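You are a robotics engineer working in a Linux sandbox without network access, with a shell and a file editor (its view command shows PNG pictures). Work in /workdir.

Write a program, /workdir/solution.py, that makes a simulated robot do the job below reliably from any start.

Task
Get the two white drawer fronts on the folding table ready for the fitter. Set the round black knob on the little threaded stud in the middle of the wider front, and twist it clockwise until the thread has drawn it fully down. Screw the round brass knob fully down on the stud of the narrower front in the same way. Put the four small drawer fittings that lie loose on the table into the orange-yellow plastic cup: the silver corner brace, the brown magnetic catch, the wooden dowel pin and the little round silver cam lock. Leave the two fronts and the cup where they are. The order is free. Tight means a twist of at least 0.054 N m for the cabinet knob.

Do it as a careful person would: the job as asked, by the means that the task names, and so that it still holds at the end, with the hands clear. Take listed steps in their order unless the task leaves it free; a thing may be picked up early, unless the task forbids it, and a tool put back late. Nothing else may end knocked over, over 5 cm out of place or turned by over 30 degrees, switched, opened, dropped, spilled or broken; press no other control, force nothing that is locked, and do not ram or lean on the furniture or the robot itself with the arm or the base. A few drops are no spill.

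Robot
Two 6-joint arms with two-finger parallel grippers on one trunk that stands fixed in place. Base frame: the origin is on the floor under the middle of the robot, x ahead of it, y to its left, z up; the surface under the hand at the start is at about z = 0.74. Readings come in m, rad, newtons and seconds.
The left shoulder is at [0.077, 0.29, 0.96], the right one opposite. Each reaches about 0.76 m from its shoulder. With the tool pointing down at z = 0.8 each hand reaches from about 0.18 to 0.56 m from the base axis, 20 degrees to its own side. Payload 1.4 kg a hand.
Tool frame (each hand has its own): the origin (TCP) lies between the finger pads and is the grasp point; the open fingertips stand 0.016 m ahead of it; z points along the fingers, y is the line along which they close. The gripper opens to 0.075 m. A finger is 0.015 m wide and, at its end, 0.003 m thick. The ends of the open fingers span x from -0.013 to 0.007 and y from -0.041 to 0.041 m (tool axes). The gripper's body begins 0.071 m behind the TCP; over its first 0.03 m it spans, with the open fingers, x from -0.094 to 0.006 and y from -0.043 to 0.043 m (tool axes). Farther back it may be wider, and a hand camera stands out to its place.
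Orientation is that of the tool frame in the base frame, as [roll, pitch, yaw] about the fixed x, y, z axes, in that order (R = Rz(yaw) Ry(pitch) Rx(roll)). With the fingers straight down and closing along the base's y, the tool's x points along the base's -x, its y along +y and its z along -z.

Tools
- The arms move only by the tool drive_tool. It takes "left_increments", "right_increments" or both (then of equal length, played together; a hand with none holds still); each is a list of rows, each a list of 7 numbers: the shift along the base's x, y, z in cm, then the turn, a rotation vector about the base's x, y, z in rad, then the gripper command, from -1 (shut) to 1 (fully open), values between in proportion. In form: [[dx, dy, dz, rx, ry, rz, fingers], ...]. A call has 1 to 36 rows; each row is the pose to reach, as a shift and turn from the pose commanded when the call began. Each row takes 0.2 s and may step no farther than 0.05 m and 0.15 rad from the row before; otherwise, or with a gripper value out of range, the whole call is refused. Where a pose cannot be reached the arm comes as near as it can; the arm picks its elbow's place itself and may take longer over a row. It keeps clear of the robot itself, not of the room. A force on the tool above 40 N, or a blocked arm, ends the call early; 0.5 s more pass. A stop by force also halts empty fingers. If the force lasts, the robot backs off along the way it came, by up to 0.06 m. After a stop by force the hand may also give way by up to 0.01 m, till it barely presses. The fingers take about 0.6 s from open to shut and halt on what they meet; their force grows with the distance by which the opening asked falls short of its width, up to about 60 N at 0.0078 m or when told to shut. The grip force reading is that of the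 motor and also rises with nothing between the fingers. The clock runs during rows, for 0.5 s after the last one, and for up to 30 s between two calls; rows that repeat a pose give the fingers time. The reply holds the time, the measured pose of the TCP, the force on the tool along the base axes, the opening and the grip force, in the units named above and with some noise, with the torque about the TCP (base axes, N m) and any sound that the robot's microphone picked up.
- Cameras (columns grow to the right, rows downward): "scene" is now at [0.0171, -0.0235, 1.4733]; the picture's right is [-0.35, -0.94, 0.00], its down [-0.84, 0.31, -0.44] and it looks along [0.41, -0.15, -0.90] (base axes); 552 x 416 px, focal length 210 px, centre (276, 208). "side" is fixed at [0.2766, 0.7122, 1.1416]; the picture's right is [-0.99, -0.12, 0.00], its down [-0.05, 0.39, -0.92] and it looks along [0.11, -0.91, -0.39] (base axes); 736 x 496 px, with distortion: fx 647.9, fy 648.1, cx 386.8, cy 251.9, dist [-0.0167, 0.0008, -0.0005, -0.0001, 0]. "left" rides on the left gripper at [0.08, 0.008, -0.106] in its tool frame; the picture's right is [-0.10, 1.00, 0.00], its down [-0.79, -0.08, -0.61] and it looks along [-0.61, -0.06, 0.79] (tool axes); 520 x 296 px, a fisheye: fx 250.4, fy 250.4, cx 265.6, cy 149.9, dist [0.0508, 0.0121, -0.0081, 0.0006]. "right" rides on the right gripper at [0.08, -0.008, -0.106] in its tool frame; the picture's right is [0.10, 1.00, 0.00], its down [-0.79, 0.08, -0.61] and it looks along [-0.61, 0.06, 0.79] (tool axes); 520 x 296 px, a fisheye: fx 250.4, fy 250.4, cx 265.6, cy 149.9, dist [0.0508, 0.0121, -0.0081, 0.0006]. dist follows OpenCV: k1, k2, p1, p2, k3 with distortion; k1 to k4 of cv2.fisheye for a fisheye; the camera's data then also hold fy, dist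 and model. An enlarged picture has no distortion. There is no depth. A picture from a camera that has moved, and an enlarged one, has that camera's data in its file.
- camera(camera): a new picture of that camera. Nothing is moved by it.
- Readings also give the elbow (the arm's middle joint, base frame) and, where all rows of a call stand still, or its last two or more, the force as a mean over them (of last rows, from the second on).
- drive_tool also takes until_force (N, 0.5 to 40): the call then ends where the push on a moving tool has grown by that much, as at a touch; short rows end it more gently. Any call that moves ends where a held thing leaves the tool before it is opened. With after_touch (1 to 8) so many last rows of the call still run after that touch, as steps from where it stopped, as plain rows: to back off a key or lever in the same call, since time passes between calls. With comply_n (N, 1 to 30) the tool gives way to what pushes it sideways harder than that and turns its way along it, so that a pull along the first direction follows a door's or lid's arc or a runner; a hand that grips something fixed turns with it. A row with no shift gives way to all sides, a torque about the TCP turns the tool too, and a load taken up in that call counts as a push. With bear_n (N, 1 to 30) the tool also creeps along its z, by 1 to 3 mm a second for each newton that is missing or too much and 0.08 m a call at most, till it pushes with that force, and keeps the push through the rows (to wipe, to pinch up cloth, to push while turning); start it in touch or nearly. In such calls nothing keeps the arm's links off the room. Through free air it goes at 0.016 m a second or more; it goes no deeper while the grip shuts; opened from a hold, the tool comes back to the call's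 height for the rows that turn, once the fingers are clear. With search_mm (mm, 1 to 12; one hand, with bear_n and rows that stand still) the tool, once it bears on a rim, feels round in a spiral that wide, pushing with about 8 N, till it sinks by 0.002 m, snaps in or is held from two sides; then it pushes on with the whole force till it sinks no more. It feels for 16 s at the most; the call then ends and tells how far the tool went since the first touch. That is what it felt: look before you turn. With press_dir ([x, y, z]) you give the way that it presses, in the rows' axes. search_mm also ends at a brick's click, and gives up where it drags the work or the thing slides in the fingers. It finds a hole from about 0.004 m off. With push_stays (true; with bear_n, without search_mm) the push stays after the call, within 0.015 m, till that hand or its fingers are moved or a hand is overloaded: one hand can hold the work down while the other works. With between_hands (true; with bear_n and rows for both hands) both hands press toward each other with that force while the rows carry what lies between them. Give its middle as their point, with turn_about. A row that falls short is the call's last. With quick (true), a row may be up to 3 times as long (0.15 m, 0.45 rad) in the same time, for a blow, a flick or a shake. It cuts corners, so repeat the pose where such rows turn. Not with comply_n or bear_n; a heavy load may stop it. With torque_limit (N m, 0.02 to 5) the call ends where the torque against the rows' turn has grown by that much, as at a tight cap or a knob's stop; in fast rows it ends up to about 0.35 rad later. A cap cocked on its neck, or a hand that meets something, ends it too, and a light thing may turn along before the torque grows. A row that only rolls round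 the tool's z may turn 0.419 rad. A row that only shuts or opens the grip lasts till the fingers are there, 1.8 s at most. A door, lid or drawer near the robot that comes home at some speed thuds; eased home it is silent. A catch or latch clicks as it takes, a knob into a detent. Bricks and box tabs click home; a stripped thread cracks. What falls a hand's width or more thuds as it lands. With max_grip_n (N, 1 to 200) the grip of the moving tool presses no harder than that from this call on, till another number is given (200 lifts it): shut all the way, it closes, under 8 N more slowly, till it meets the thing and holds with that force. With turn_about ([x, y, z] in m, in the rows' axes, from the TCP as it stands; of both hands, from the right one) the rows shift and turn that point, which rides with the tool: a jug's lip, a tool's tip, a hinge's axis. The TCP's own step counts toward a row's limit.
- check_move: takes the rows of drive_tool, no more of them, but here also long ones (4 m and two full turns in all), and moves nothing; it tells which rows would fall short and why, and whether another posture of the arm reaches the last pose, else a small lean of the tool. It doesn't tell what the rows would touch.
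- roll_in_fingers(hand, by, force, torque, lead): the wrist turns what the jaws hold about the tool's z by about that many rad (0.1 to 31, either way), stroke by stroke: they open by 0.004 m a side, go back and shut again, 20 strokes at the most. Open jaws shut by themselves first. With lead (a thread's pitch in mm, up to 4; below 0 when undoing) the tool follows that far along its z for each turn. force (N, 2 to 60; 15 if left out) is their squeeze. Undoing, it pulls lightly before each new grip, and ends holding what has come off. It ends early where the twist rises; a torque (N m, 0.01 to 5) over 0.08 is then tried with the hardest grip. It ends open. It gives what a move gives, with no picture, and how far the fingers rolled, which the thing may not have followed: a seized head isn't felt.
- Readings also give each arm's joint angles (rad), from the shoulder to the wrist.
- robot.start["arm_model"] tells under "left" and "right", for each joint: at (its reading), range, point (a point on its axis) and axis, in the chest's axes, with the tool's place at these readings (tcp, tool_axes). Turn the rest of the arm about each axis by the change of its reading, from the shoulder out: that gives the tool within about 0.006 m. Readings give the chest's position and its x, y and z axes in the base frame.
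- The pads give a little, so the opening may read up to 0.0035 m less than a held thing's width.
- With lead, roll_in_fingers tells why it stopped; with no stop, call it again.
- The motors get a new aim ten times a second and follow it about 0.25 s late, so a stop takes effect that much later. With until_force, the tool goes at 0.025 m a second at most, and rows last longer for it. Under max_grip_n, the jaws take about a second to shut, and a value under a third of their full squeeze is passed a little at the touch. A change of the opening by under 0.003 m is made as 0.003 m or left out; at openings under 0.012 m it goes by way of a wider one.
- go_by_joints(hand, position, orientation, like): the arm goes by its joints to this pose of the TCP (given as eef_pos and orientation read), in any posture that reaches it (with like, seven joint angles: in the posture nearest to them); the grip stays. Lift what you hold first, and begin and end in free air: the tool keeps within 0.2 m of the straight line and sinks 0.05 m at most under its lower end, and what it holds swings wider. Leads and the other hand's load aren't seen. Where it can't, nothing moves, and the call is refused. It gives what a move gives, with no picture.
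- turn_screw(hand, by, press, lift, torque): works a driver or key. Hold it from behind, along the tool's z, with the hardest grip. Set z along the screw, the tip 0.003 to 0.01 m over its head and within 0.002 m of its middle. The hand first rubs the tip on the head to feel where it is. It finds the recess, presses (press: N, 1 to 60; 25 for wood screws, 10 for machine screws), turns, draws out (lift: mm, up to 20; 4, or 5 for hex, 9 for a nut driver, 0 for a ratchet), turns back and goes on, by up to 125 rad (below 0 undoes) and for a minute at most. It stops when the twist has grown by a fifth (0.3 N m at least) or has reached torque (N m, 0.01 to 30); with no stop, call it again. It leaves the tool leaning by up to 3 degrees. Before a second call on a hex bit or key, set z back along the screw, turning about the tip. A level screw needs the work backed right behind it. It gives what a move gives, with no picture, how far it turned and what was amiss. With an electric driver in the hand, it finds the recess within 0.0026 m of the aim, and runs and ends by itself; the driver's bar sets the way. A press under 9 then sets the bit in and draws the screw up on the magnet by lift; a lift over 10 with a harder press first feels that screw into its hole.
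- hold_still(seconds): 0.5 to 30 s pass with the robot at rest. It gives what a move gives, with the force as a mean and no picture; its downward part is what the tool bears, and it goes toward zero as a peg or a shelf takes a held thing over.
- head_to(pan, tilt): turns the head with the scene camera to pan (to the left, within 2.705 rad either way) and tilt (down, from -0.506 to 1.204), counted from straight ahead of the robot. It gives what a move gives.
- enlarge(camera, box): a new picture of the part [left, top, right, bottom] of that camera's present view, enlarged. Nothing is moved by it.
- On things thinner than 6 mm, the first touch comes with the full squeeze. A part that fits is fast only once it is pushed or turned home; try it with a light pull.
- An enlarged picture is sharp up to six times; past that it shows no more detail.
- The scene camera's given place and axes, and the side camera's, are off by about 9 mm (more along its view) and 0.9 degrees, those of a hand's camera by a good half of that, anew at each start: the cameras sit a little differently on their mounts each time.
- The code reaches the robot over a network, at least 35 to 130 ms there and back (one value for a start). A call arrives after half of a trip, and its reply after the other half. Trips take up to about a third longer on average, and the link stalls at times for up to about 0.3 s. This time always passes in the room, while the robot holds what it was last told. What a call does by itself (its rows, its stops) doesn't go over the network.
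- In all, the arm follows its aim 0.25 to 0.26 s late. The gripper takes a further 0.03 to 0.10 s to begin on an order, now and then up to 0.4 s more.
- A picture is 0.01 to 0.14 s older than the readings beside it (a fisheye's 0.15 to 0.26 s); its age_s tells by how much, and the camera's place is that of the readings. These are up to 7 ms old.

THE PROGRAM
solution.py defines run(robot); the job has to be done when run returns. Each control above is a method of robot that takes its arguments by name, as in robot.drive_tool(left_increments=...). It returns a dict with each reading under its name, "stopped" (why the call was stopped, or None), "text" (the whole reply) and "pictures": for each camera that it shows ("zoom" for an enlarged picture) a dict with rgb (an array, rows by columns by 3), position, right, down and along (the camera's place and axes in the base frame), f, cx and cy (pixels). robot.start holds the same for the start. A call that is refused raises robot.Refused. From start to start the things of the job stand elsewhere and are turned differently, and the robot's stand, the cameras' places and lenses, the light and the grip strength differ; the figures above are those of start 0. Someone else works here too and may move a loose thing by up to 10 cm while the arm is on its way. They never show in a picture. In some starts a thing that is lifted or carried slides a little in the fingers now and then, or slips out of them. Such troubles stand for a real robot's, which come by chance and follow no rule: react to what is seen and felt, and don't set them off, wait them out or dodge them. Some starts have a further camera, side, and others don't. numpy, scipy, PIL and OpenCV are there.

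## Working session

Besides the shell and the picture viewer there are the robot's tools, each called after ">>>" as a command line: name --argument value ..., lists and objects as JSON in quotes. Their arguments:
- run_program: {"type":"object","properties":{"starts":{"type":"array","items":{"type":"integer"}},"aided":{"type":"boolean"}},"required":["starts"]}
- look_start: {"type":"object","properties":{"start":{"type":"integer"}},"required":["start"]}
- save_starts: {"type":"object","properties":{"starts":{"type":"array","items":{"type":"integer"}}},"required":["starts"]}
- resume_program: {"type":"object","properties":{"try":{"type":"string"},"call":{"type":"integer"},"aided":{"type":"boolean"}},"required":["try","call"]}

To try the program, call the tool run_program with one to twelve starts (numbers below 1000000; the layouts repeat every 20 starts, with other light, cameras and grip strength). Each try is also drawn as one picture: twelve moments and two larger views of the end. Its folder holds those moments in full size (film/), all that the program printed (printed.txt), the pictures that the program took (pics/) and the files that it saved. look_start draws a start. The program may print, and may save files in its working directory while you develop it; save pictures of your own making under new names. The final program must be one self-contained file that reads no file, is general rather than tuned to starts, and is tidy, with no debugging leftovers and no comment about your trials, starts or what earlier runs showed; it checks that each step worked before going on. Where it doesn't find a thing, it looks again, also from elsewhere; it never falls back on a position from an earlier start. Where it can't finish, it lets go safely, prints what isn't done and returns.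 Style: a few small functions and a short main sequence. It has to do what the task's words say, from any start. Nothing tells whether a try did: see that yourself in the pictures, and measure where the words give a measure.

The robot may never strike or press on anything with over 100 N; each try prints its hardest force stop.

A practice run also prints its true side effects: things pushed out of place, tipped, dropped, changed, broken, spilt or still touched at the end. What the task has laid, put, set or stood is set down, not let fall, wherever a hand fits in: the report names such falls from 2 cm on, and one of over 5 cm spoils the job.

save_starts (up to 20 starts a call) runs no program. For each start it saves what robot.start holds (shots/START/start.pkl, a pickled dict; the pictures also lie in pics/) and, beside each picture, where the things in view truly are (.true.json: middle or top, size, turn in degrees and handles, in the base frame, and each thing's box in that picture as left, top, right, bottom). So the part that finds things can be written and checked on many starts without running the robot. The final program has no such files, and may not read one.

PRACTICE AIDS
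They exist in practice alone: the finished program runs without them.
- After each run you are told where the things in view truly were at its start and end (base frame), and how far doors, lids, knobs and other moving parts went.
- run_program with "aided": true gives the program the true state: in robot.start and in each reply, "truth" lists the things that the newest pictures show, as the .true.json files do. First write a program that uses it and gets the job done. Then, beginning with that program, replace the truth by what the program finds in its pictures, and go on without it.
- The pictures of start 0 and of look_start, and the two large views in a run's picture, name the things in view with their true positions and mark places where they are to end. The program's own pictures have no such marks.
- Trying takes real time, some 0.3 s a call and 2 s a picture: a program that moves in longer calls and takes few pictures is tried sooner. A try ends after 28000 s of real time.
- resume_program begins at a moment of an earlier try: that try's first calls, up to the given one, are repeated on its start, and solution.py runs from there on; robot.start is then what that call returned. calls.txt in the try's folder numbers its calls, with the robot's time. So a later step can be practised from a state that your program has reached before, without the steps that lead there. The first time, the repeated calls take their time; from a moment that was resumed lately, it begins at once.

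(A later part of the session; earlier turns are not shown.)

```bash
cd /workdir && cat src/c_see.py
```

```text
# ---------------------------------------------------------------- finding things by their outlines

def block(xs, ys, zs):
    return np.array(list(product(xs, ys, zs))) / 1000


def lathe(*profile):
    """Points of a round body from (radius, height) pairs in mm."""
    angles = np.linspace(0, 2 * np.pi, 32, endpoint=False)
    return np.array([(r * np.cos(a), r * np.sin(a), z) for r, z in profile for a in angles]) / 1000


# The convex pieces of each thing as it stands.
SHAPES = {"catch": [block((-22, 22), (-6.5, 6.5), (0, 13))],
          "dowel": [lathe((4.7, -20), (4.7, 20))[:, ::-1] + 0.005 * UP],
          "brace": [block((-20, 20), (-8, 8), (0, 3)), block((-20, -17), (-8, 8), (0, 24))],
          "cam lock": [lathe((7.5, 0), (7.5, 12)), lathe((7.5, 12)), block((-5, 5), (-0.9, 0.9), (12,))],
          "black knob": [lathe((8, 0), (6, 5)), lathe((5.7, 5), (5.7, 14)),
                         lathe((5.7, 14), (11.7, 16.5), (15.5, 18.8), (15.5, 25), (11.7, 27.5))],
          "cup": [lathe((38, 0), (54, 61)), lathe((54, 61))],
          "stud": [lathe((1.9, 0), (1.9, 7.3))]}
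SHAPES["brass knob"] = SHAPES["black knob"]
SHAPES.update({name: [block((-0.5, 0.5), (-0.5, 0.5), (1,)) * SIZES[name] * 1000] for name in FRONT_OF.values()})
YAW_STEPS = {"wide front": 6, "narrow front": 6, "catch": 12, "dowel": 12, "brace": 12, "cam lock": 60}
FALLEN = {"brace": (90, -90), "cam lock": (90,), **dict.fromkeys(FRONT_OF, (68, 102, 180))}    # tilts after a fall
SURE_SCORES = {"dowel": 0.78, "cam lock": 0.5, "catch": 0.62, "brace": 0.62}   # above what clutter gets
# Ranges of brightness, red over green and green over blue, as logarithms against the surroundings.
TINTS = {"catch": ((-2.0, 0.7), (0.08, 0.6), (-0.05, 0.3)), "dowel": ((-1.2, 1.3), (0.0, 0.3), (0.12, 0.6)),
         "brace": ((-1.7, 2.0), (-0.25, 0.08), (-0.35, 0.1)), "cam lock": ((-1.7, 1.5), (-0.25, 0.08), (-0.35, 0.1)),
         "black knob": ((-3.5, -0.2), (-0.3, 0.15), (-0.4, 0.15)), "brass knob": ((-2.5, 1.5), (0.0, 0.6), (0.3, 3.0)),
         "cup": ((-2.5, 1.0), (0.2, 1.2), (0.5, 3.0)), "stud": ((-2.0, 0.5), (-0.3, 0.3), (-0.3, 0.3))}
TINTS.update({name: ((0.1, 3.0), (-0.2, 0.2), (-0.25, 0.25)) for name in FRONT_OF.values()})


def frame(thing):
    """Origin and axes of a thing's shape."""
    axes = turn(thing.yaw * UP) @ turn([thing.tilt, 0, 0])
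    lowest = (np.vstack(SHAPES[thing.name]) @ axes[2]).min() if thing.tilt else 0
    return thing.place - at_height(axes[:, 2] * SIZES[thing.name][2] / 2, lowest), axes


def yaw_step(thing):
    return np.radians(15 if thing.tilt % np.pi else YAW_STEPS.get(thing.name, 0))


def close_up(view, point, half, scale):
    """The view turned to face a point, with so many pixels to each side and `scale` m to a pixel."""
    near = copy.copy(view)
    sight = unit(point - view.place)
    right = unit(np.cross(view.axes[:, 1], sight))
    near.axes = np.column_stack([right, np.cross(sight, right), sight])
    near.f, near.centre = norm(point - view.place) / scale, np.array([half, half], float)
    lenses = [np.array([[v.f, 0, v.centre[0]], [0, v.f, v.centre[1]], [0, 0, 1]]) for v in (near, view)]
    warp, size = lenses[0] @ near.axes.T @ view.axes @ np.linalg.inv(lenses[1]), (2 * half + 1,) * 2
    near.rgb = cv2.warpPerspective(view.rgb, warp, size, flags=cv2.INTER_CUBIC, borderMode=cv2.BORDER_REPLICATE)
    near.free = cv2.warpPerspective(view.free, warp, size, flags=cv2.INTER_NEAREST)
    return near


def log_colours(view, blur):
    return cv2.GaussianBlur(np.log(np.maximum(view.rgb, 0) + 10), (0, 0), blur)


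def edge_field(view):
    """Cosine and sine of twice the direction across each edge; short where there is no sharp edge."""
    logs = log_colours(view, 0.8)
    slopes = cv2.Sobel(logs, cv2.CV_32F, 1, 0) + 1j * cv2.Sobel(logs, cv2.CV_32F, 0, 1)
    power = (abs(slopes) ** 2).mean(2)
    field = (slopes ** 2).mean(2) / (power + 6 * np.median(power[view.free > 0]) + 0.012) * view.free
    return np.dstack([field.real, field.imag]).astype(np.float32)


def tints(logs):
    return np.dstack([logs.mean(2), logs[..., 0] - logs[..., 1], logs[..., 1] - logs[..., 2]])


def tint_fits(near, view, name, blur):
    """Where a close-up has a thing's colour, measured against the usual colour of the whole view."""
    usual = np.median(tints(np.log(view.rgb[::16, ::16] + 10))[view.free[::16, ::16] > 0], 0)
    low, high = np.array(TINTS[name]).T + usual
    seen = tints(log_colours(near, blur))
    fits = ((seen > low) & (seen < high)).all(2) & (near.free > 0)
    return ndimage.maximum_filter(fits, int(blur * 25)) if name == "cup" else fits


def outline(view, pieces, silhouette=False):
    """Pixels a step apart on the visible outlines of convex pieces, their outward normals and their pieces."""
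    hulls = [cv2.convexHull(view.pixels(piece).astype(np.float32))[:, 0].astype(float) for piece in pieces]
    sides = [np.roll(hull, -1, 0) - hull for hull in hulls]
    outward = [unit(side[:, ::-1] * [1, -1]) for side in sides]
    rows = []
    for number, side in enumerate(sides):
        ends = np.cumsum(norm(side))
        steps = np.arange(0, ends[-1] - 1e-6)
        k = np.searchsorted(ends, steps)
        pixels = hulls[number][k] + unit(side[k]) * (steps - ends[k] + norm(side[k]))[:, None]
        shown = np.ones(len(k), bool)
        for other in set(range(0 if silhouette else number, len(pieces))) - {number}:
            shown &= (((pixels[:, None] - hulls[other]) * outward[other]).sum(2) > 0.7).any(1)
        rows.append(np.column_stack([pixels, outward[number][k], np.full(len(k), number)])[shown])
    rows = np.vstack(rows)
    return rows[:, :2], rows[:, 2:4], rows[:, 4].astype(int)


def stencil(view, thing, half, middle, stretch):
    """The edge field that a thing should give; with a stretch, edges that run on past its ends count against it."""
    origin, axes = frame(thing)
    pieces = sorted(SHAPES[thing.name], key=lambda piece: round(piece.mean(0) @ axes[2], 4))
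    layers = [(1, pieces), (1, pieces[:1]), (-1, [pieces[0] * [stretch, 1, 1]])]
    pattern = np.zeros((2 * half + 1, 2 * half + 1), complex)
    for sign, layer in layers[:3 if stretch > 1 else 1]:
        pixels, normals, _ = outline(view, [piece @ axes.T + origin for piece in layer])
        columns, rows = np.clip(np.rint(pixels - middle).astype(int) + half, 0, 2 * half).T
        np.add.at(pattern, (rows, columns), sign * (normals @ [1, 1j]) ** 2)
        if layer is pieces:
            length = len(pixels) * (1.1 if stretch > 1 else 1)
    return np.dstack([pattern.real, pattern.imag]).astype(np.float32) / length


def match(view, thing, reach, yaws, stretch=1.0):
    """The best (score, thing) within reach of a thing's place, over these yaws."""
    middle = thing.place + thing.size * UP * 0.6
    scale = max(norm(middle - view.place) / view.f * 0.75, norm(thing.size) / 100)
    span, half = int(reach / scale) + 1, int(norm(thing.size) * 0.62 * stretch / scale) + 3
    near, best = close_up(view, middle, half + span, scale), (0.0, thing)
    if near.free.mean() < 0.1:
        return best
    allowed = tint_fits(near, view, thing.name, 0.002 / scale)[half:-half, half:-half]
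    if not allowed.any():
        return best
    field = edge_field(near)
    for yaw in yaws:
        trial = replace(thing, yaw=yaw)
        pattern = stencil(near, trial, half, near.centre, stretch)
        _, score, _, at = cv2.minMaxLoc(cv2.matchTemplate(field, pattern, cv2.TM_CCORR) * allowed)
        if score > best[0]:
            best = score, replace(trial, place=thing.place + near.on_level(np.add(at, half), middle[2]) - middle)
    return best


def best_view(views, place):
    return min(views, key=lambda view: abs(view.pixels(place) / view.rgb.shape[1::-1] - 0.5).max())


def refine(views, thing, reach, swing, stretch=1.0):
    """The best (score, thing) close to a thing's place and yaw."""
    for share in (1, 0.3):
        yaws = thing.yaw + share * swing * np.linspace(-1, 1, 7 if swing else 1)
        score, thing = match(best_view(views, thing.place), thing, share * reach, yaws, stretch)
    return score, thing


def candidates(views, name, spots, reach, count=1, tilt=0.0):
    """(score, thing) for the best matches around these spots, best first."""
    things = [Thing(name, spot, 0.0, tilt) for spot in spots]
    step, (length, breadth, _) = yaw_step(things[0]), things[0].size
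    yaws = np.arange(0, np.pi * (2 if name == "brace" or tilt else 1), step) if step else [0]
    found = sorted((match(best_view(views, thing.place), thing, reach, yaws) for thing in things),
                   key=lambda pair: -pair[0])
    stretch = 1.6 if length > 2.4 * breadth else 1.0
    found = [refine(views, thing, reach / 6, step, stretch) for score, thing in found[:count + 2] if score > 0.2]
    return sorted(found, key=lambda pair: -pair[0])[:count]


def grid(middle, step, counts):
    offsets = product(*(np.arange(count) - (count - 1) / 2 for count in counts), [0])
    return middle + step * np.array(list(offsets))


def spot(view, thing, reach=0.025, least=0.43):
    """The thing as a hand camera sees it, near where it is expected."""
    score, seen = refine([view], thing, reach, yaw_step(thing))
    log('   spot', thing.name, round(score, 2), mm(seen.place - thing.place)[:2], dg(seen.yaw))  #dev
    if score < least or norm(seen.place - thing.place) > 0.035:
        raise Trouble(f"the {thing.name} is not where it was")
    return seen


def resting(view, thing, fronts):
    """The thing as found on the table or, if it is seen over a front, on that front's face."""
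    half = thing.size * UP / 2
    raised = view.on_level(view.pixels(thing.place + half), FACE + half[2]) - half
    inside = [abs((raised - front.place) @ turn(front.yaw * UP)) < front.size / 2 - 0.006 for front in fronts]
    return replace(thing, place=raised) if any(within[:2].all() for within in inside) else thing


def fit_round(view, thing, axes, play):
    """Place and axes of a knob or the cup, fitted to its outline within a play (three shifts, two tilts).

    Both show less blue than what lies behind them."""
    shape = SHAPES[thing.name][:1] if thing.name == "cup" else SHAPES[thing.name]
    pivot = thing.size * UP * 0.8
    middle, play = thing.place + axes @ pivot, np.array(play)
    near = close_up(view, middle, 110, thing.size[0] / 140)

    def posed(change):
        turned = axes @ turn([*(change * play)[3:], 0])
        return middle + axes @ (change * play)[:3] - turned @ pivot, turned

    def pieces(change):
        place, turned = posed(change)
        return [piece @ turned.T + place for piece in shape]

    def misfit(change):
        extents = np.array([(near.pixels(piece) @ normals.T).max(0) for piece in pieces(change)])
        gaps = extents[owners, np.arange(len(owners))] - (pixels * normals).sum(1) - shifts
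        return np.append(gaps[seen] / 2, change)

    change = np.zeros(5)
    for reach in (14, 8, 5, 3):
        pixels, normals, owners = outline(near, pieces(change), silhouette=True)
        offsets = np.arange(-reach - 3, reach + 3.1, 0.5)
        lines = pixels[:, None] + offsets[:, None] * normals[:, None]
        blue = sample(near.rgb[..., 2], lines)
        free = ndimage.minimum_filter1d(sample(near.free, lines), 9, axis=1) > 0.99
        rise = ndimage.gaussian_filter1d(np.sqrt(np.maximum(blue, 0) + 10), 2, axis=1, order=1) * free
        shifts, heights = peak_offsets(rise[:, 5:-5], offsets[5:-5])
        seen = (heights > 0.04) & free[:, len(offsets) // 2]
        fit = least_squares(misfit, change, loss="cauchy", f_scale=reach / 6, xtol=1e-4)
        change = fit.x
    share = (abs(fit.fun[:-5]) < 1).sum() / max(free[:, len(offsets) // 2].sum(), 100)
    log('   round', thing.name, mm((change * play)[:3]), dg((change * play)[3:]), round(share, 2))  #dev
    if share < 0.5:
        raise Trouble(f"the {thing.name} does not look as it should")
    return posed(change)


def head_views(robot, pan):
    """The two fronts as the head camera sees them, sharp views of the table round them, and its middle."""
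    def enlarged(middle, half):
        middle = np.clip(middle, half, np.array(whole.rgb.shape[1::-1]) - half)
        box = [int(v) for v in (*(middle - half), *(middle + half))]
        return View(robot.enlarge(camera="scene", box=box)["pictures"]["zoom"])

    robot.head_to(pan=pan, tilt=1.05)
    whole = View(robot.start["pictures"]["scene"])
    view = enlarged(whole.centre, np.array([138, 104]))
    middle = view.on_level(view.centre, TABLE)
    fronts = [candidates([view], name, grid(middle, 0.16, (3, 5)), 0.09) for name in FRONT_OF.values()]
    log('fronts', [(round(s, 2), *mm(t.place).tolist(), dg(t.yaw).item()) for f in fronts for s, t in f])  #dev
    keep('wide', view, robot)  #dev
    if not all(found and found[0][0] > 0.45 for found in fronts):
        raise Trouble("the fronts are not in sight")
    twist, _, fronts = fit_fronts(view, [found[0][1] for found in fronts], (0.007, 0.012), (0.02, 0.05), 8)
    middle = (fronts[0].place + fronts[1].place) / 2 + [0.04, 0, 0]
    centre = (view.pixels(middle) - view.centre) * whole.f / view.f + whole.centre
    tiles = [enlarged(centre + offset, np.array([70, 53])) for offset in product((-57, 57), (-40, 40))]
    for tile in tiles:
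        tile.nudge(twist)
        keep('tile', tile, robot)  #dev
    return fronts, tiles, middle
```

```bash
cd /workdir && cat src/d_plan.py
```

```text
# ---------------------------------------------------------------- choosing poses

STAND = Thing("stand", TABLE * UP)         # the plate that carries the arms


@dataclass
class Grasp:
    """A pose of an arm's TCP at a thing, the thing's width between the fingers and their opening round it."""
    arm: Arm
    thing: Thing
    tcp: np.ndarray
    axes: np.ndarray
    width: float
    opening: float

    def adjust_to(self, seen):
        """Go along with the thing to where it is seen."""
        turning = turn((seen.yaw - self.thing.yaw) * UP * (not seen.round))
        self.tcp = seen.place + turning @ (self.tcp - self.thing.place)
        self.thing, self.axes = seen, turning @ self.axes

    def held(self):
        """Points of the thing (tool frame)."""
        origin, axes = frame(self.thing)
        return (np.vstack(SHAPES[self.thing.name]) @ axes.T + origin - self.tcp) @ self.axes

    def landings(self):
        """(cost, lean, tilt) for the leans of the hand in which the knob in it stands or lies at rest."""
        upright = frame(self.thing)[1][:, 2] @ self.axes
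        standing = np.arctan2(-upright[0], -upright[2])
        for tilt in np.sign(standing) * np.radians((0, *FALLEN[self.thing.name][:2])):
            lean = np.clip(standing - tilt, *LEANS)
            if abs(standing - tilt - lean) < 0.2:
                yield 1.5 * abs(tilt) + 4 * abs(standing - tilt - lean), lean, tilt


@lru_cache
def hand_points(opening):
    """Points on the fingers, the gripper's body, the wrist and, as the last twelve, the camera (tool frame)."""
    back, share, outer, side = np.array(list(product(np.linspace(0, 0.087, 13), np.linspace(0, 1, 6),
                                                     (0, 1), (-1, 1)))).T
    width = np.interp(back, [0, 0.05, 0.07, 0.087], [0.015, 0.05, 0.072, 0.1])
    thickness = np.interp(back, [0, 0.028, 0.065], [0.003, 0.008, 0.0235])
    fingers = np.column_stack([0.007 - share * width, side * (opening / 2 + outer * thickness), 0.016 - back])
    body = list(product(np.linspace(-0.094, 0.006, 6), np.linspace(-0.045, 0.045, 7), (-0.073, -0.1)))
    wrist = list(product((-0.09, 0), (-0.04, 0.04), (-0.14, -0.18, -0.22)))
    camera = np.array(list(product((-0.016, 0.016), (-0.024, 0, 0.024), (-0.03, 0)))) @ turn([0, -0.66, 0]).T
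    return np.vstack([fingers, body, wrist, camera + [0.08, 0, -0.106]])


def clearance(points, things):
    """The least distance from points of the hand to the things, or from its camera to the table."""
    return np.min([points[..., -12:, 2].min(-1) - TABLE, *(thing.distance(points).min(-1) for thing in things)], 0)


def obstacles(thing, things):
    """All but a thing itself and what it rests on."""
    studs = [Thing("stud", at_height(things[front].place, FACE)) for front in FRONT_OF.values()]
    others = [other for other in things.values() if other.name != thing.name and other.distance(thing.place) > 1e-4]
    return [STAND, *studs, *others]


def underside(points):
    return at_height((points.min(0) + points.max(0)) / 2, points[:, 2].min())


def crowding(room):
    """The cost of having little room."""
    return 150 * np.maximum(0.008 - room, 0) + 600 * np.maximum(0.004 - room, 0)


def cheapest(choices, things, height, outward=0.0):
    """Of these (cost, grasp) pairs, the best one that is in reach from a height above and clear of the things."""
    best, least = None, np.inf
    for cost, grasp in sorted(choices, key=lambda choice: choice[0]):
        if cost >= least:
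            break
        arm = grasp.arm
        tcps = grasp.tcp + outward * unit(at_height(grasp.tcp - arm.foot, 0)) + np.outer([0, height], UP)
        if arm.span(tcps, grasp.axes).max() < LONGEST_SPAN + 0.005:
            descent = grasp.tcp + np.outer([0, 0.02, 0.04], UP)
            room = clearance(descent[:, None] + hand_points(grasp.opening) @ grasp.axes.T, things).min()
            cost += crowding(room)
            if cost < least and all(arm.angles_for(tcp, grasp.axes, spare=0.5) is not None for tcp in tcps):
                best, least = grasp, cost
    if best is None:
        raise Trouble("out of reach")
    return best


def leaning(yaw, lean, roll=0.0):
    return turn(yaw * UP) @ turn([roll, 0, 0]) @ turn([0, -lean, 0]) @ DOWN


def fitting_grasps(arm, part):
    """(cost, grasp) for the ways to take a fitting, with the fingertips on what it lies on."""
    length, breadth, _ = part.size
    corner = np.array([-0.012 - 0.003 * abs(part.tilt), -0.009 * np.sin(part.tilt), 0]) * (part.name == "brace")
    if part.round:
        ways = [(abs(swing) / 5, arm.bearing(part.place) + swing, breadth) for swing in np.linspace(-1.6, 1.6, 9)]
    else:
        ways = [(2 * abs(skew), part.yaw + flip + skew, breadth) for flip in (0, np.pi) for skew in (0, -0.25, 0.25)]
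        ways += [(0.6, part.yaw + quarter, length) for quarter in (-np.pi / 2, np.pi / 2)]
    for (cost, yaw, width), lean, roll, room in product(ways, np.radians(np.arange(0, 51, 5)), (0, -0.2, 0.2),
                                                        (0.026, 0.014)):
        target, axes = part.to_world(corner * [width == breadth, width == length, 0]), leaning(yaw, lean, roll)
        tip = [0.006 * np.sin(lean) - 0.007 * np.cos(lean), 0, abs(roll) * (width + room + 0.006) / 2]
        yield (cost + lean + 2 * abs(roll) + 20 * (0.026 - room),
               Grasp(arm, part, target + turn(yaw * UP) @ tip - axes @ TIP, axes, width, width + room))


def screwing_grasps(arm, knob):
    """(cost, grasp) for the ways to take a standing knob by its head, on the tool's axis."""
    for swing, room in product(np.linspace(-1.8, 1.8, 13), (0.028, 0.014)):
        yield (abs(swing) / 3 + 20 * (0.028 - room),
               Grasp(arm, knob, knob.place + KNOB_GRIP * UP, arm.facing(knob.place, swing), KNOB_WIDTH, KNOB_WIDTH + room))


def fetching_grasps(arm, knob):
    """(cost, grasp) for the ways to take a fallen or far knob by its head, so as to stand it up elsewhere."""
    origin, knob_axes = frame(knob)
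    head = origin + 0.022 * knob_axes[:, 2]
    quarters = np.arange(0, 4, 0.5) if knob.round else (1, 3)
    for quarter, lean, room in product(quarters, np.linspace(*LEANS, 17)[1:], (0.026, 0.014)):
        axes = leaning(knob.yaw + quarter * np.pi / 2, lean)
        height = -min((axes @ corner)[2] for corner in (TIP, TIP - [0.014, 0, 0]))
        tcp = head + axes[:, 2] * (knob.place[2] + height - head[2]) / axes[2, 2]
        grasp = Grasp(arm, knob, tcp, axes, KNOB_WIDTH, KNOB_WIDTH + room)
        yield min(grasp.landings(), default=[np.inf])[0] + abs(lean) / 2 + 20 * (0.026 - room), grasp


def plan_grasp(arms, grasps, thing, goal, things):
    """The best grasp of a thing that is to be carried to a goal."""
    choices = []
    for arm in arms:
        far = 2 * norm(thing.place - arm.foot) + 10 * max(norm((goal - arm.foot)[:2]) - 0.62, 0)
        choices += [(cost + far, grasp) for cost, grasp in grasps(arm, thing)]
    return cheapest(choices, obstacles(thing, things), HOVER, 0.008)


def plan_release(grasp, cup, fronts):
    """The pose that brings a held fitting low into the cup, clear of its wall."""
    arm, held, choices = grasp.arm, grasp.held(), []
    hand = np.vstack([held, hand_points(grasp.width + RELEASE_ROOM)])
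    spots = np.vstack([grid(np.array([0, 0, z]), 0.007, (9, 9)) for z in (0.008, 0.012, 0.017, 0.023, 0.029, 0.034)])
    spots = spots[norm(spots[:, :2]) < 0.03]
    for swing, lean in product(np.linspace(-0.9, 0.9, 7), np.radians(np.arange(8, 61, 4))):
        axes = arm.facing(cup.place, swing, lean)
        points = hand @ axes.T
        tcps = cup.place + spots - underside(held @ axes.T)
        near = np.maximum(arm.span(tcps, axes), arm.span(tcps + CUP_ENTRY * UP, axes)) < LONGEST_SPAN
        if near.any():
            tcps, lifts = tcps[near], spots[near, 2]
            room = clearance(tcps[:, None] + points, [cup, *fronts])
            costs = 2 * crowding(room) + 20 * lifts + 80 * np.maximum(lifts - 0.017, 0) + 3 * norm(spots[near, :2])
            choices.append((costs.min() + (lean + abs(swing) / 2) / 3,
                            replace(grasp, tcp=tcps[costs.argmin()], axes=axes)))
    return cheapest(choices, [], CUP_ENTRY)


def plan_landing(grasp, front, screwer, things):
    """The pose that puts a fetched knob down on its front, near the screwing arm and upright if it can."""
    spots = front.to_world(np.array(list(product((-0.38, -0.25, 0.25, 0.38), (-0.2, 0.2), [1]))) * front.size)
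    choices = []
    for spot, swing, (cost, lean, tilt) in product(spots, np.linspace(-1.8, 1.8, 9), grasp.landings()):
        yaw = grasp.arm.bearing(spot) + swing
        knob, axes = Thing(grasp.thing.name, spot, yaw + np.copysign(np.pi / 2, tilt), abs(tilt)), leaning(yaw, lean)
        cost += abs(abs(swing) - 1.35 * bool(tilt)) / 3 + 20 * max(norm((spot - screwer.foot)[:2]) - 0.42, 0)
        choices.append((cost, replace(grasp, thing=knob, tcp=spot - underside(grasp.held() @ axes.T), axes=axes)))
    return cheapest(choices, obstacles(knob, things), HOVER)


def swing_range(arm, stud):
    """The widest range of swings, from high to low, that the upright hand can go through on a stud."""
    swings = np.linspace(1.8, -1.8, 19)
    free = [arm.angles_for(stud + 0.04 * UP, arm.facing(stud, swing), spare=1) is not None for swing in swings]
    runs, _ = ndimage.label(free)
    lengths = np.bincount(runs, minlength=2)[1:]
    if lengths.max() < 4:
        raise Trouble("the stud is out of reach")
    return swings[runs == lengths.argmax() + 1][[0, -1]]
```

```bash
cd /workdir && cat src/e_job.py; cat mk.sh sh.sh src/dev_log.py src/dev_drop2.py
```

```text
# ---------------------------------------------------------------- the steps

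def calibrate(arm, fronts):
    """Learn the arm's errors from views of both fronts, and the first time the camera's mount."""
    front, other = sorted(fronts, key=lambda front: norm(front.place - arm.foot))
    middle = at_height(front.place, FACE)
    short = middle + 0.14 * at_height(arm.foot - middle, 0)
    arm.errors, arm.doubt = np.zeros(len(DOUBT)), DOUBT
    arm.grip(FULL_OPENING)
    arm.travel(short + 0.16 * UP, arm.facing(middle, 0, 0.25))
    arm.learn_errors(front)
    if not arm.knows_mount:
        across = front.yaw + np.pi / 2 + np.pi * np.round((arm.bearing(middle) - front.yaw) / np.pi - 0.5)
        axes = turn(across * UP) @ DOWN
        arm.move(middle - axes @ [-0.04, 0, 0.055], axes)
        arm.learn_mount()
        log('mount', arm.side, mm(arm.mount))  #dev
        arm.doubt = DOUBT
    for height, swing, lean in ((0.11, 0.8, 0), (0.11, -0.8, 0), (0.1, 0, 0), (0.16, 0, 0.45)):
        arm.travel(short + height * UP, arm.facing(middle, swing, lean))
        arm.learn_errors(front, reach=24)
    arm.view_from_afar(other.place)
    arm.learn_errors(other, (0.003, 0.03))
    arm.knows_mount = arm.calibrated = True


def touch_down(arm, tcp, axes, deepest):
    """Sink to a pose and on till the hand is held up. Gives how far above the pose that is."""
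    for depth in np.arange(0.001, deepest, 0.003):
        arm.move(tcp - depth * UP, axes, stride=0.003)
        height = arm.pose()[0][2] - tcp[2]
        state(arm, f'  down {mm(depth)} {mm(height)}')  #dev
        if height + depth > 0.0017:
            arm.bear(0.002 - height - depth)
            return height
    raise Trouble("the hand has touched nothing")


def holds(grasp):
    return -0.005 < grasp.arm.read("width") - grasp.width < 0.002


def check_held(grasp):
    if not holds(grasp):
        raise Trouble("it is not in the fingers")


def close_on(grasp):
    grasp.arm.grip(0, max_grip_n=GRIP_FORCE)
    state(grasp.arm, '  gripped')  #dev
    check_held(grasp)


def let_go(arm, room):
    arm.load = None
    arm.grip(min(arm.read("width") + room, FULL_OPENING))


def pick_low(grasp):
    """Take a thing with the fingertips on what it lies on."""
    arm = grasp.arm
    arm.grip(grasp.opening)
    for height, go in ((HOVER, arm.travel), (0.03, arm.move)):
        go(grasp.tcp + height * UP, grasp.axes)
        view = arm.look(LOOK_BOX)
        keep(grasp.thing.name, view, arm.robot)  #dev
        grasp.adjust_to(spot(view, grasp.thing))
    arm.settle(grasp.tcp + 0.016 * UP, grasp.axes, within=0.0015)
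    height = touch_down(arm, grasp.tcp, grasp.axes, 0.016)
    if height > 0.014:
        raise Trouble("the fingertips do not get down beside it")
    sight = grasp.thing.place + grasp.thing.size * UP / 2 - view.place
    grasp.adjust_to(replace(grasp.thing, place=grasp.thing.place + sight * height / sight[2]))
    log('  touch', mm(height), 'lean', dg(np.arccos(-grasp.axes[2, 2])), 'off', mm(grasp.tcp - arm.pose()[0]))  #dev
    if norm(grasp.tcp - arm.pose()[0]) > 0.0035:
        arm.move(grasp.tcp + 0.008 * UP, grasp.axes)
        touch_down(arm, grasp.tcp, grasp.axes, 0.008)
    close_on(grasp)


def set_down(grasp):
    """Put what the hand holds down at a pose, and let it go."""
    arm = grasp.arm
    arm.rise()
    arm.travel(grasp.tcp + HOVER * UP, grasp.axes)
    arm.move(grasp.tcp + 0.025 * UP, grasp.axes)
    touch_down(arm, grasp.tcp, grasp.axes, 0.016)
    let_go(arm, 0.016)
    arm.move(grasp.tcp + 0.04 * UP, grasp.axes)
    arm.rise()


def lower(arm, z):
    """Sink in short steps to a height, or till the hand or its load rests on something."""
    height, stalls = arm.pose()[0][2] - z, 0
    while stalls < 5 and height > 0.002 + 0.005 * stalls:
        arm.bear(0.004)
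        before, height = height, arm.pose()[0][2] - z
        stalls = stalls + 1 if before - height < 0.001 else 0
        state(arm, f'  in cup {mm(arm.pose()[0] - arm.goal)}')  #dev


def put_in_cup(job, name):
    cup = job.things["cup"]
    grasp = job.take(name, job.arms, fitting_grasps, cup)
    arm = grasp.arm
    release = plan_release(grasp, cup, job.fronts)
    back = 0.1 * max(np.arccos(-release.axes[2, 2]) - 0.3, 0) * unit(arm.foot - release.tcp)
    arm.travel(arm.above(release.tcp + back, release.axes), release.axes)
    view = arm.look()
    keep('cup', view, arm.robot)  #dev
    check_held(grasp)
    place, _ = fit_round(view, spot(view, cup, 0.04, 0.25), np.eye(3), (0.01, 0.01, 0.006, 0, 0))
    release = plan_release(grasp, Thing("cup", place), job.fronts)
    log('  release lean', dg(np.arccos(-release.axes[2, 2])), 'low', mm((release.tcp + grasp.held() @ release.axes.T)[:, 2].min() - place[2]), 'cup', mm(place), mm(cup.place), 'room', mm(clearance(release.tcp + hand_points(grasp.width + RELEASE_ROOM) @ release.axes.T, [Thing('cup', place)])))  #dev
    arm.move(release.tcp + CUP_ENTRY * UP, release.axes)
    arm.settle(release.tcp + 0.045 * UP, release.axes, within=0.002)
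    arm.goal = release.tcp  #dev
    lower(arm, release.tcp[2])
    if (arm.pose()[0] + grasp.held() @ release.axes.T)[:, 2].min() > place[2] + 0.049:
        raise Trouble("the hand does not get into the cup")
    arm.look(); tell(arm.robot, place, '  ')  #dev
    let_go(arm, RELEASE_ROOM)
    arm.move(release.tcp + CUP_ENTRY * UP, release.axes)
    arm.rise()
    del job.things[name]


def see_knob(arm, knob, reach=0.006):
    """A standing knob just under the hand."""
    view = arm.look(NEAR_BOX)
    keep(knob.name, view, arm.robot)  #dev
    foot, _ = fit_round(view, spot(view, knob, reach, 0.3), np.eye(3), (0.005, 0.005, 0.004, 0.008, 0.008))
    return Thing(knob.name, foot)


def pick_knob(grasp):
    """Take a standing knob by its head, on the tool's axis."""
    arm = grasp.arm
    arm.grip(grasp.opening)
    arm.travel(grasp.tcp + HOVER * UP, grasp.axes)
    grasp.adjust_to(spot(arm.look(LOOK_BOX), grasp.thing))
    arm.move(grasp.tcp + 0.02 * UP, grasp.axes)
    grasp.adjust_to(see_knob(arm, grasp.thing))
    arm.settle(grasp.tcp, grasp.axes)
    grasp.adjust_to(see_knob(arm, grasp.thing))
    if norm((grasp.tcp - arm.pose()[0]) * [1, 1, 0.4]) > 0.0012:
        arm.settle(grasp.tcp, grasp.axes)
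    close_on(grasp)


def fetch(job, name, screwer):
    """If a knob has fallen over or lies too far from the screwing arm, stand it on its front, in several goes if need be."""
    front = job.things[FRONT_OF[name]]
    for arms in (job.arms, *[[screwer]] * 4):
        knob = job.things[name]
        if not knob.tilt and norm((knob.place - screwer.foot)[:2]) < 0.475:
            return
        grasp = job.take(name, arms, fetching_grasps, front)
        grasp.arm.view_from_afar(front.place)
        landing = plan_landing(grasp, grasp.arm.learn_errors(front, LOOSE), screwer, job.things)
        log('  landing', mm(landing.thing.place), dg(landing.thing.tilt), 'z', dg(landing.axes[:2, 2]))  #dev
        check_held(grasp)
        set_down(landing)
        grasp.arm.look(); tell(job.robot, landing.thing.place, '  landed')  #dev
        job.things[name] = landing.thing
    raise Trouble("it does not get to stand")


def twist(arm, pivot, angle, lead=LEAD, step=0.08, **options):
    """Turn the hand about an upright axis, clockwise if the angle is above 0. Gives how far it has turned."""
    tcp, axes = arm.pose()
    angles = angle * np.append(np.linspace(0, 1, int(abs(angle) / step) + 2)[1:], 1)
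    arm.follow(arm.path_through([(pivot + turn(-a * UP) @ (tcp - pivot) - a * lead * UP, turn(-a * UP) @ axes)
                                 for a in angles]), **options)
    short = turn_vector(arm.pose()[1] @ axes.T @ turn(angle * UP))[2]
    return angle - (short if short > -1 else short + 2 * np.pi)


def held_knob(grasp, view):
    """The foot and the upright axis of the knob in the fingers."""
    check_held(grasp)
    tcp, axes = grasp.arm.pose()
    knob = spot(view, Thing(grasp.thing.name, tcp + axes @ [0, 0, KNOB_GRIP]), 0.007, 0.3)
    foot, knob_axes = fit_round(view, knob, axes @ DOWN, (0.004, 0.002, 0.004, 0.015, 0.1))
    log('  in hand', mm((foot - tcp) @ axes), dg((axes.T @ knob_axes)[:2, 2]), 'tcp', mm(tcp))  #dev
    return foot, knob_axes[:, 2]


def set_on_stud(grasp, front, swing):
    """Stand the held knob upright on its stud. Gives the stud's place."""
    arm, above = grasp.arm, at_height(front.place, FACE + 0.075)
    arm.travel(above, arm.facing(above, swing))
    stud = arm.learn_errors(front, LOOSE).place + front.size * UP
    arm.settle(stud + 0.062 * UP, arm.facing(stud, swing), within=0.001)
    view = arm.look(NEAR_BOX)
    keep('stud', view, arm.robot, pose=arm.pose())  #dev
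    tell(arm.robot, stud, f'  stud {mm(stud)}')  #dev
    stud = spot(view, Thing("stud", stud), 0.004, 0.2).place
    foot, upright = held_knob(grasp, view)
    for _ in range(5):
        tcp, axes = arm.pose()
        righting = turn(np.cross(upright, UP))
        tcp, axes = stud + STUD_HEIGHT * UP + righting @ (tcp - foot), righting @ axes
        arm.settle(tcp + 0.005 * UP, axes, within=0.0005)
        foot, upright = held_knob(grasp, arm.look(NEAR_BOX))
        tell(arm.robot, stud, f'  over {mm(foot - stud)}')  #dev
        if norm((foot - stud)[:2]) < 0.0015:
            touch_down(arm, tcp, axes, 0.008)
            check_held(grasp)
            return stud
    raise Trouble("the knob does not stay over the stud")


def see_on_stud(arm, name, front):
    """The front, the foot of the knob on its stud and the gap between them."""
    front = arm.learn_errors(front, LOOSE)
    foot = see_knob(arm, Thing(name, at_height(front.place, FACE + STUD_HEIGHT / 2)), 0.012).place
    gap = foot[2] - front.place[2] - front.size[2]
    tell(arm.robot, foot, f'  gap {mm(gap)} foot {mm(foot)} front {mm(front.place)} {dg(front.yaw)}')  #dev
    return Thing(front.name, at_height(foot, TABLE), front.yaw), foot, gap


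def swing_back(arm, swing):
    """Let the knob go and swing the hand back round it."""
    arm.grip(KNOB_OPENING)
    tcp, axes = arm.pose()
    back = arm.facing(tcp).T @ axes
    twist(arm, tcp, np.arctan2(-back[1, 0], back[0, 0]) - swing, lead=0, step=0.12)


def tighten(arm, front, foot, room):
    """Turn in small steps till the front begins to turn along: that takes about three times the twist asked.

    Gives whether it did, and how far the hand has turned."""
    before, turned = arm.learn_errors(front, LOOSE).yaw, 0.0
    for _ in range(int(room / FINE_TURN)):
        turned += twist(arm, foot, FINE_TURN)
        along = before - arm.learn_errors(front, LOOSE).yaw
        tell(arm.robot, foot, f'    fine {turned:.2f} along {dg(along)} T {arm.read("wrist_torque")} F {arm.read("force")}')  #dev
        if along > 0.022 or arm.read("wrist_torque")[2] > MOST_TORQUE:
            return True, turned
    return False, turned


def run_down(job, arm, name, swings):
    """Turn the knob on its stud, stroke by stroke, till it is seated and tight."""
    front, stroke = job.things[FRONT_OF[name]], swings[0] - swings[1] - 0.05
    for _ in range(int(18 / stroke) + 2):
        swing_back(arm, swings[0])
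        front, foot, gap = see_on_stud(arm, name, front)
        log('  to turn', round(job.to_turn[name], 2), round(gap / LEAD, 2))  #dev
        if gap < job.to_turn[name] * LEAD - 0.0035:
            del job.to_turn[name]
            raise Trouble("the thread has not taken")
        to_turn = np.clip(job.to_turn[name], gap / LEAD - 1.8, gap / LEAD + 1.5)
        grasp = Grasp(arm, Thing(name, foot), foot + KNOB_GRIP * UP, arm.facing(foot, swings[0]), KNOB_WIDTH, KNOB_OPENING)
        arm.settle(grasp.tcp, grasp.axes, within=0.0007)
        close_on(grasp)
        arm.bear(PRESS)
        turned = twist(arm, foot, min(stroke, to_turn - 0.15), torque_limit=0.05) if to_turn > 0.25 else 0
        job.to_turn[name], tight = to_turn - turned, False
        state(arm, f'  stroke {turned:.2f}')  #dev
        if turned < stroke - 0.1 and job.to_turn[name] < 1.5:
            tight, turned = tighten(arm, front, foot, min(stroke - turned, 1.0))
            job.to_turn[name] -= turned
        arm.bear(-PRESS)
        if tight:
            arm.grip(KNOB_OPENING)
            front, _, gap = see_on_stud(arm, name, front)
            if gap < 0.003:
                return
    raise Trouble("the knob does not get tight")


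def screw_on(job, name):
    front = job.things[FRONT_OF[name]]
    stud = at_height(front.place, FACE)
    arm = min(job.arms, key=lambda arm: norm(stud - arm.foot))
    if name in job.to_turn and norm((job.things[name].place - stud)[:2]) < 0.02:
        swings = swing_range(job.ready(arm), stud)
        arm.grip(KNOB_OPENING)
        for height, go in ((0.1, arm.travel), (0.055, arm.move)):
            go(stud + height * UP, arm.facing(stud, swings[0]))
    else:
        fetch(job, name, arm)
        grasp, swings = job.take(name, [arm], screwing_grasps, front), swing_range(arm, stud)
        log('  swings', swings)  #dev
        stud = set_on_stud(grasp, front, swings[0])
        arm.bear(PRESS)
        arm.load, job.things[name], job.to_turn[name] = None, Thing(name, stud), STUD_HEIGHT / LEAD
        arm.look(NEAR_BOX); tell(arm.robot, stud, '  pressed'); state(arm, '  pressed')  #dev
        job.to_turn[name] -= twist(arm, stud, swings[0] - swings[1] - 0.1)
        arm.look(NEAR_BOX); tell(arm.robot, stud, '  turned'); state(arm, '  turned')  #dev
        arm.bear(-PRESS)
    run_down(job, arm, name, swings)
    arm.rise()


def withdraw(arm):
    """Put back what the hand still holds, open it and take it out of the way."""
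    with suppress(Trouble, arm.robot.Refused):
        if arm.load and holds(arm.load):
            set_down(arm.load)
    with suppress(Trouble, arm.robot.Refused):
        let_go(arm, 0.016)
        arm.park()
    arm.calibrated = False


class Job:
    """What is known of the table, and what is left to do."""

    def __init__(self, robot):
        self.robot, self.arms = robot, [Arm(robot, "left"), Arm(robot, "right")]
        self.to_do, self.failures = [*FITTINGS, *FRONT_OF], Counter()
        self.things, self.fronts, self.first_views = {}, [], []
        self.lifted, self.missed = [], []  # things as they lay when they were taken, or tried in vain
        self.to_turn = {}                  # for each knob on its stud, how far it should still turn

    def at_hand(self):
        """What is in sight and not done, in order; what has failed twice waits for the others."""
        names = [name for name in (*FITTINGS, *FRONT_OF) if name in self.things and name in (*FITTINGS, *self.to_do)]
        return sorted((name for name in names if self.failures[name] < TRIES), key=lambda name: self.failures[name] // 2)

    def missing(self):
        return [name for name in self.to_do if name not in self.things and self.failures[name] < TRIES]

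    def ready(self, arm):
        """Get the other arm out of the way, and this one calibrated."""
        for other in self.arms:
            if other is not arm:
                other.park()
        if not arm.calibrated:
            calibrate(arm, self.fronts)
        return arm

    def take(self, name, arms, grasps, goal):
        """Pick a thing up, with the arm and the grasp that best take it to a goal. Gives the grasp."""
        thing = self.things[name]
        grasp = plan_grasp(arms, grasps, thing, goal.place, self.things)
        if not grasp.arm.calibrated:
            self.ready(grasp.arm)
            return self.take(name, arms, grasps, goal)
        log('  grasp', grasp.arm.side, mm(grasp.tcp), 'z', dg(grasp.axes[:2, 2]), 'y', dg(grasp.axes[:, 1]), mm(grasp.opening), 'tilt', dg(thing.tilt))  #dev
        self.ready(grasp.arm)
        self.missed.append(thing)
        (pick_knob if grasps is screwing_grasps else pick_low)(grasp)
        self.lifted.append(self.missed.pop())
        grasp.arm.load = grasp
        grasp.arm.rise()
        check_held(grasp)
        return grasp

    def doubt(self, thing):
        """What tells against a match: it was tried in vain, or it was there before the real thing was moved."""
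        def here(others):
            return [other for other in others if other.name == thing.name and norm(other.place - thing.place) < 0.03]

        moved = thing.tilt or any(other.name == thing.name for other in self.lifted)
        if moved and not here(self.lifted + self.missed):
            return max(refine(self.first_views, thing, 0.008, yaw_step(thing))[0] - 0.3, 0)
        return 0.15 * sum(other.tilt == thing.tilt for other in here(self.missed))

    def search(self, views, names, spots):
        """Add the named things that these views show to the known ones, the clearest first."""
        found = []
        for name in names:
            may_have_fallen = name in self.to_do and self.failures[name]
            for tilt in np.radians([0, *FALLEN.get(name, ())] if may_have_fallen else [0]):
                for score, thing in candidates(views, name, spots, 0.05, 8, tilt):
                    thing = resting(best_view(views, thing.place), thing, self.fronts)
                    if name == "cup" or any(norm((thing.place - arm.foot)[:2]) < 0.7 for arm in self.arms):
                        found.append((score - self.doubt(thing), thing))
        for score, thing in sorted(found, key=lambda pair: -pair[0]):
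            least = 0.42 if thing.name in self.to_do else SURE_SCORES.get(thing.name, 0.42)
            if score > least and not any(map(thing.overlaps, self.things.values())):
                self.things.setdefault(thing.name, thing)
        for name in names: log('  found', name, [(round(s, 2), *mm(t.place).round().astype(int).tolist(), round(np.degrees(t.yaw)), *([f't{np.degrees(t.tilt):.0f}'] if t.tilt else []), *('*' if t is self.things.get(name) else '')) for s, t in sorted(found, key=lambda p: -p[0]) if t.name == name][:4])  #dev

    def survey(self, pan):
        """Find with the head camera what is on the table, and so also that the fittings done have left it."""
        for arm in self.arms:
            arm.park()
        self.fronts, tiles, middle = head_views(self.robot, pan)
        self.things, self.first_views = {front.name: front for front in self.fronts}, self.first_views or tiles
        for names in (["cup"], [*FITTINGS, *FRONT_OF]):
            self.search(tiles, names, grid(middle, 0.09, (7, 9)))
        for name in self.to_turn:
            self.things.setdefault(name, Thing(name, at_height(self.things[FRONT_OF[name]].place, FACE)))
        if "cup" not in self.things:
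            raise Trouble("the cup is not in sight")

    def look_closer(self):
        """Look for what is missing with the hand cameras: where it was last taken, round the cup and the fronts."""
        lost = {thing.name: thing for thing in self.lifted if thing.name in self.missing()}
        for thing, arm in product((*lost.values(), self.things["cup"], *self.fronts), self.arms):
            if self.missing() and abs(arm.bearing(thing.place)) < 1.1:
                self.ready(arm).view_from_afar(thing.place)
                view = arm.look()
                keep('closer', view, arm.robot)  #dev
                self.search([view], self.missing(), grid(thing.place, 0.09, (5, 5)))
        self.failures.update(self.missing())


def run(robot):
    robot = Spy(robot); t0 = time.time()  #dev
    job = Job(robot)
    for pan in (0, 0, 0.15, -0.15) * 4:
        name = "survey"
        try:
            job.survey(pan)
            job.look_closer()
            if not job.at_hand() and not job.missing():
                break
            for name in job.at_hand():
                log('==', name, robot.n, round(time.time() - t0), max(a.reading['time'] for a in job.arms))  #dev
                (put_in_cup if name in FITTINGS else screw_on)(job, name)
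                job.to_do = [other for other in job.to_do if other != name]
        except (Trouble, robot.Refused) as trouble:
            print(f"{name}: {trouble}")
            log('TROUBLE', name, trouble, robot.n)  #dev
            job.failures[name] += 1
            for arm in job.arms:
                withdraw(arm)
        finally:  #dev
            dump(robot)  #dev
    for arm in job.arms:
        withdraw(arm)
    print(f"Not done: {', '.join(job.to_do)}." if job.to_do else "Done.")
    log('END', job.to_do, round(time.time() - t0))  #dev
#!/bin/bash
# mk.sh [final | extra.py]
cd /workdir/src
if [ "$1" = final ]; then cat a_core.py b_arm.py c_see.py d_plan.py e_job.py | grep -v '#dev$' > ../solution.py
else cat a_core.py b_arm.py c_see.py d_plan.py dev_log.py e_job.py $1 > ../solution.py; fi
python3 -m py_compile ../solution.py && wc -l ../solution.py
#!/bin/bash
# sh.sh run_start pattern(start) [lines]
grep -v "learn \|surprise\|settled\|  down \|in cup\|    fine\|stroke\|to turn\|^mount\|^fronts" runs/$1/dev.txt | awk -v p="$2" '$0~p{f=1} f' | head -${3:-60} | sed "s/'//g" | cut -c1-${4:-190}

import pickle, time
np.set_printoptions(suppress=True,linewidth=200,precision=4)
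_F=open('dev.txt','w')
def log(*a): print(*a,file=_F,flush=True)
def mm(v): return (np.asarray(v)*1000).round(1)
def dg(v): return np.degrees(v).round(1)
class Spy:
    def __init__(s,r):
        s.r=r; s.start=r.start; s.Refused=r.Refused; s.truth={}; s.n=0; s.note(r.start)
    def note(s,o):
        s.seen=o.get('truth') or []
        for t in s.seen: s.truth[t['name']]=t
    def __getattr__(s,k):
        def f(**kw):
            o=getattr(s.r,k)(**kw); s.n+=1; s.note(o)
            if o.get('stopped'): log('   #',s.n,k,'STOP',o['stopped'][:110])
            extra={a:b for a,b in o.items() if not a.startswith(('left','right','chest','head')) and a not in('stopped','text','time','truth','pictures','taken') and k!='enlarge' and not a.startswith('stopped')}
            if extra: log('   #',s.n,k,extra)
            return o
        return f
def tell(robot,near,tag=''):
    log(tag,'#',robot.n,[(t['name'][:6],t['centre'],t['yaw'],t['tilt'],t['foot_top_z'][0]) for t in robot.seen if norm(np.array(t['centre'][:2])-near[:2])<0.04])
def state(arm,tag):
    p,R=arm.pose(); log(tag,'#',arm.robot.n,'t',arm.reading['time'],'tcp',mm(p),'z',dg(R[:2,2]),'j6',arm.read('joint angles')[6],'F',arm.read('force'),'T',arm.read('wrist_torque'),'w',arm.read('width'),arm.read('gripper_force'))
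DATA=[]
def keep(tag,v,robot,**more):
    if tag=='calib': return
    DATA.append(dict(tag=tag,n=robot.n,png=cv2.imencode('.jpg',v.rgb.astype(np.uint8),[cv2.IMWRITE_JPEG_QUALITY,97,cv2.IMWRITE_JPEG_SAMPLING_FACTOR,cv2.IMWRITE_JPEG_SAMPLING_FACTOR_444])[1],free=cv2.imencode('.png',v.free)[1],f=v.f,centre=v.centre,place=v.place,axes=v.axes,truth=robot.seen,known=dict(robot.truth),meta=getattr(v,'meta',None),**more))
def dump(robot):
    pickle.dump(DATA,open('data.pkl','wb')); pickle.dump({k:v for k,v in robot.start.items() if k!='pictures'},open('start.pkl','wb'))


_take=Job.take; _todrop={'cam lock','brace','black knob','brass knob'}
def take(self,name,*a):
    g=_take(self,name,*a)
    if name in _todrop:
        _todrop.discard(name); arm=g.arm; rng=np.random.default_rng(int(abs(arm.pose()[0][0])*1e6))
        h=rng.uniform(0.03,0.08); arm.move(g.tcp+h*UP,turn(rng.normal(0,0.1,3))@g.axes if 'knob' in name else g.axes); arm.load=None; arm.grip(0.07); self.robot.hold_still(seconds=2)
        raise Trouble(f'dropped for practice {h:.3f}')
    return g
Job.take=take
```

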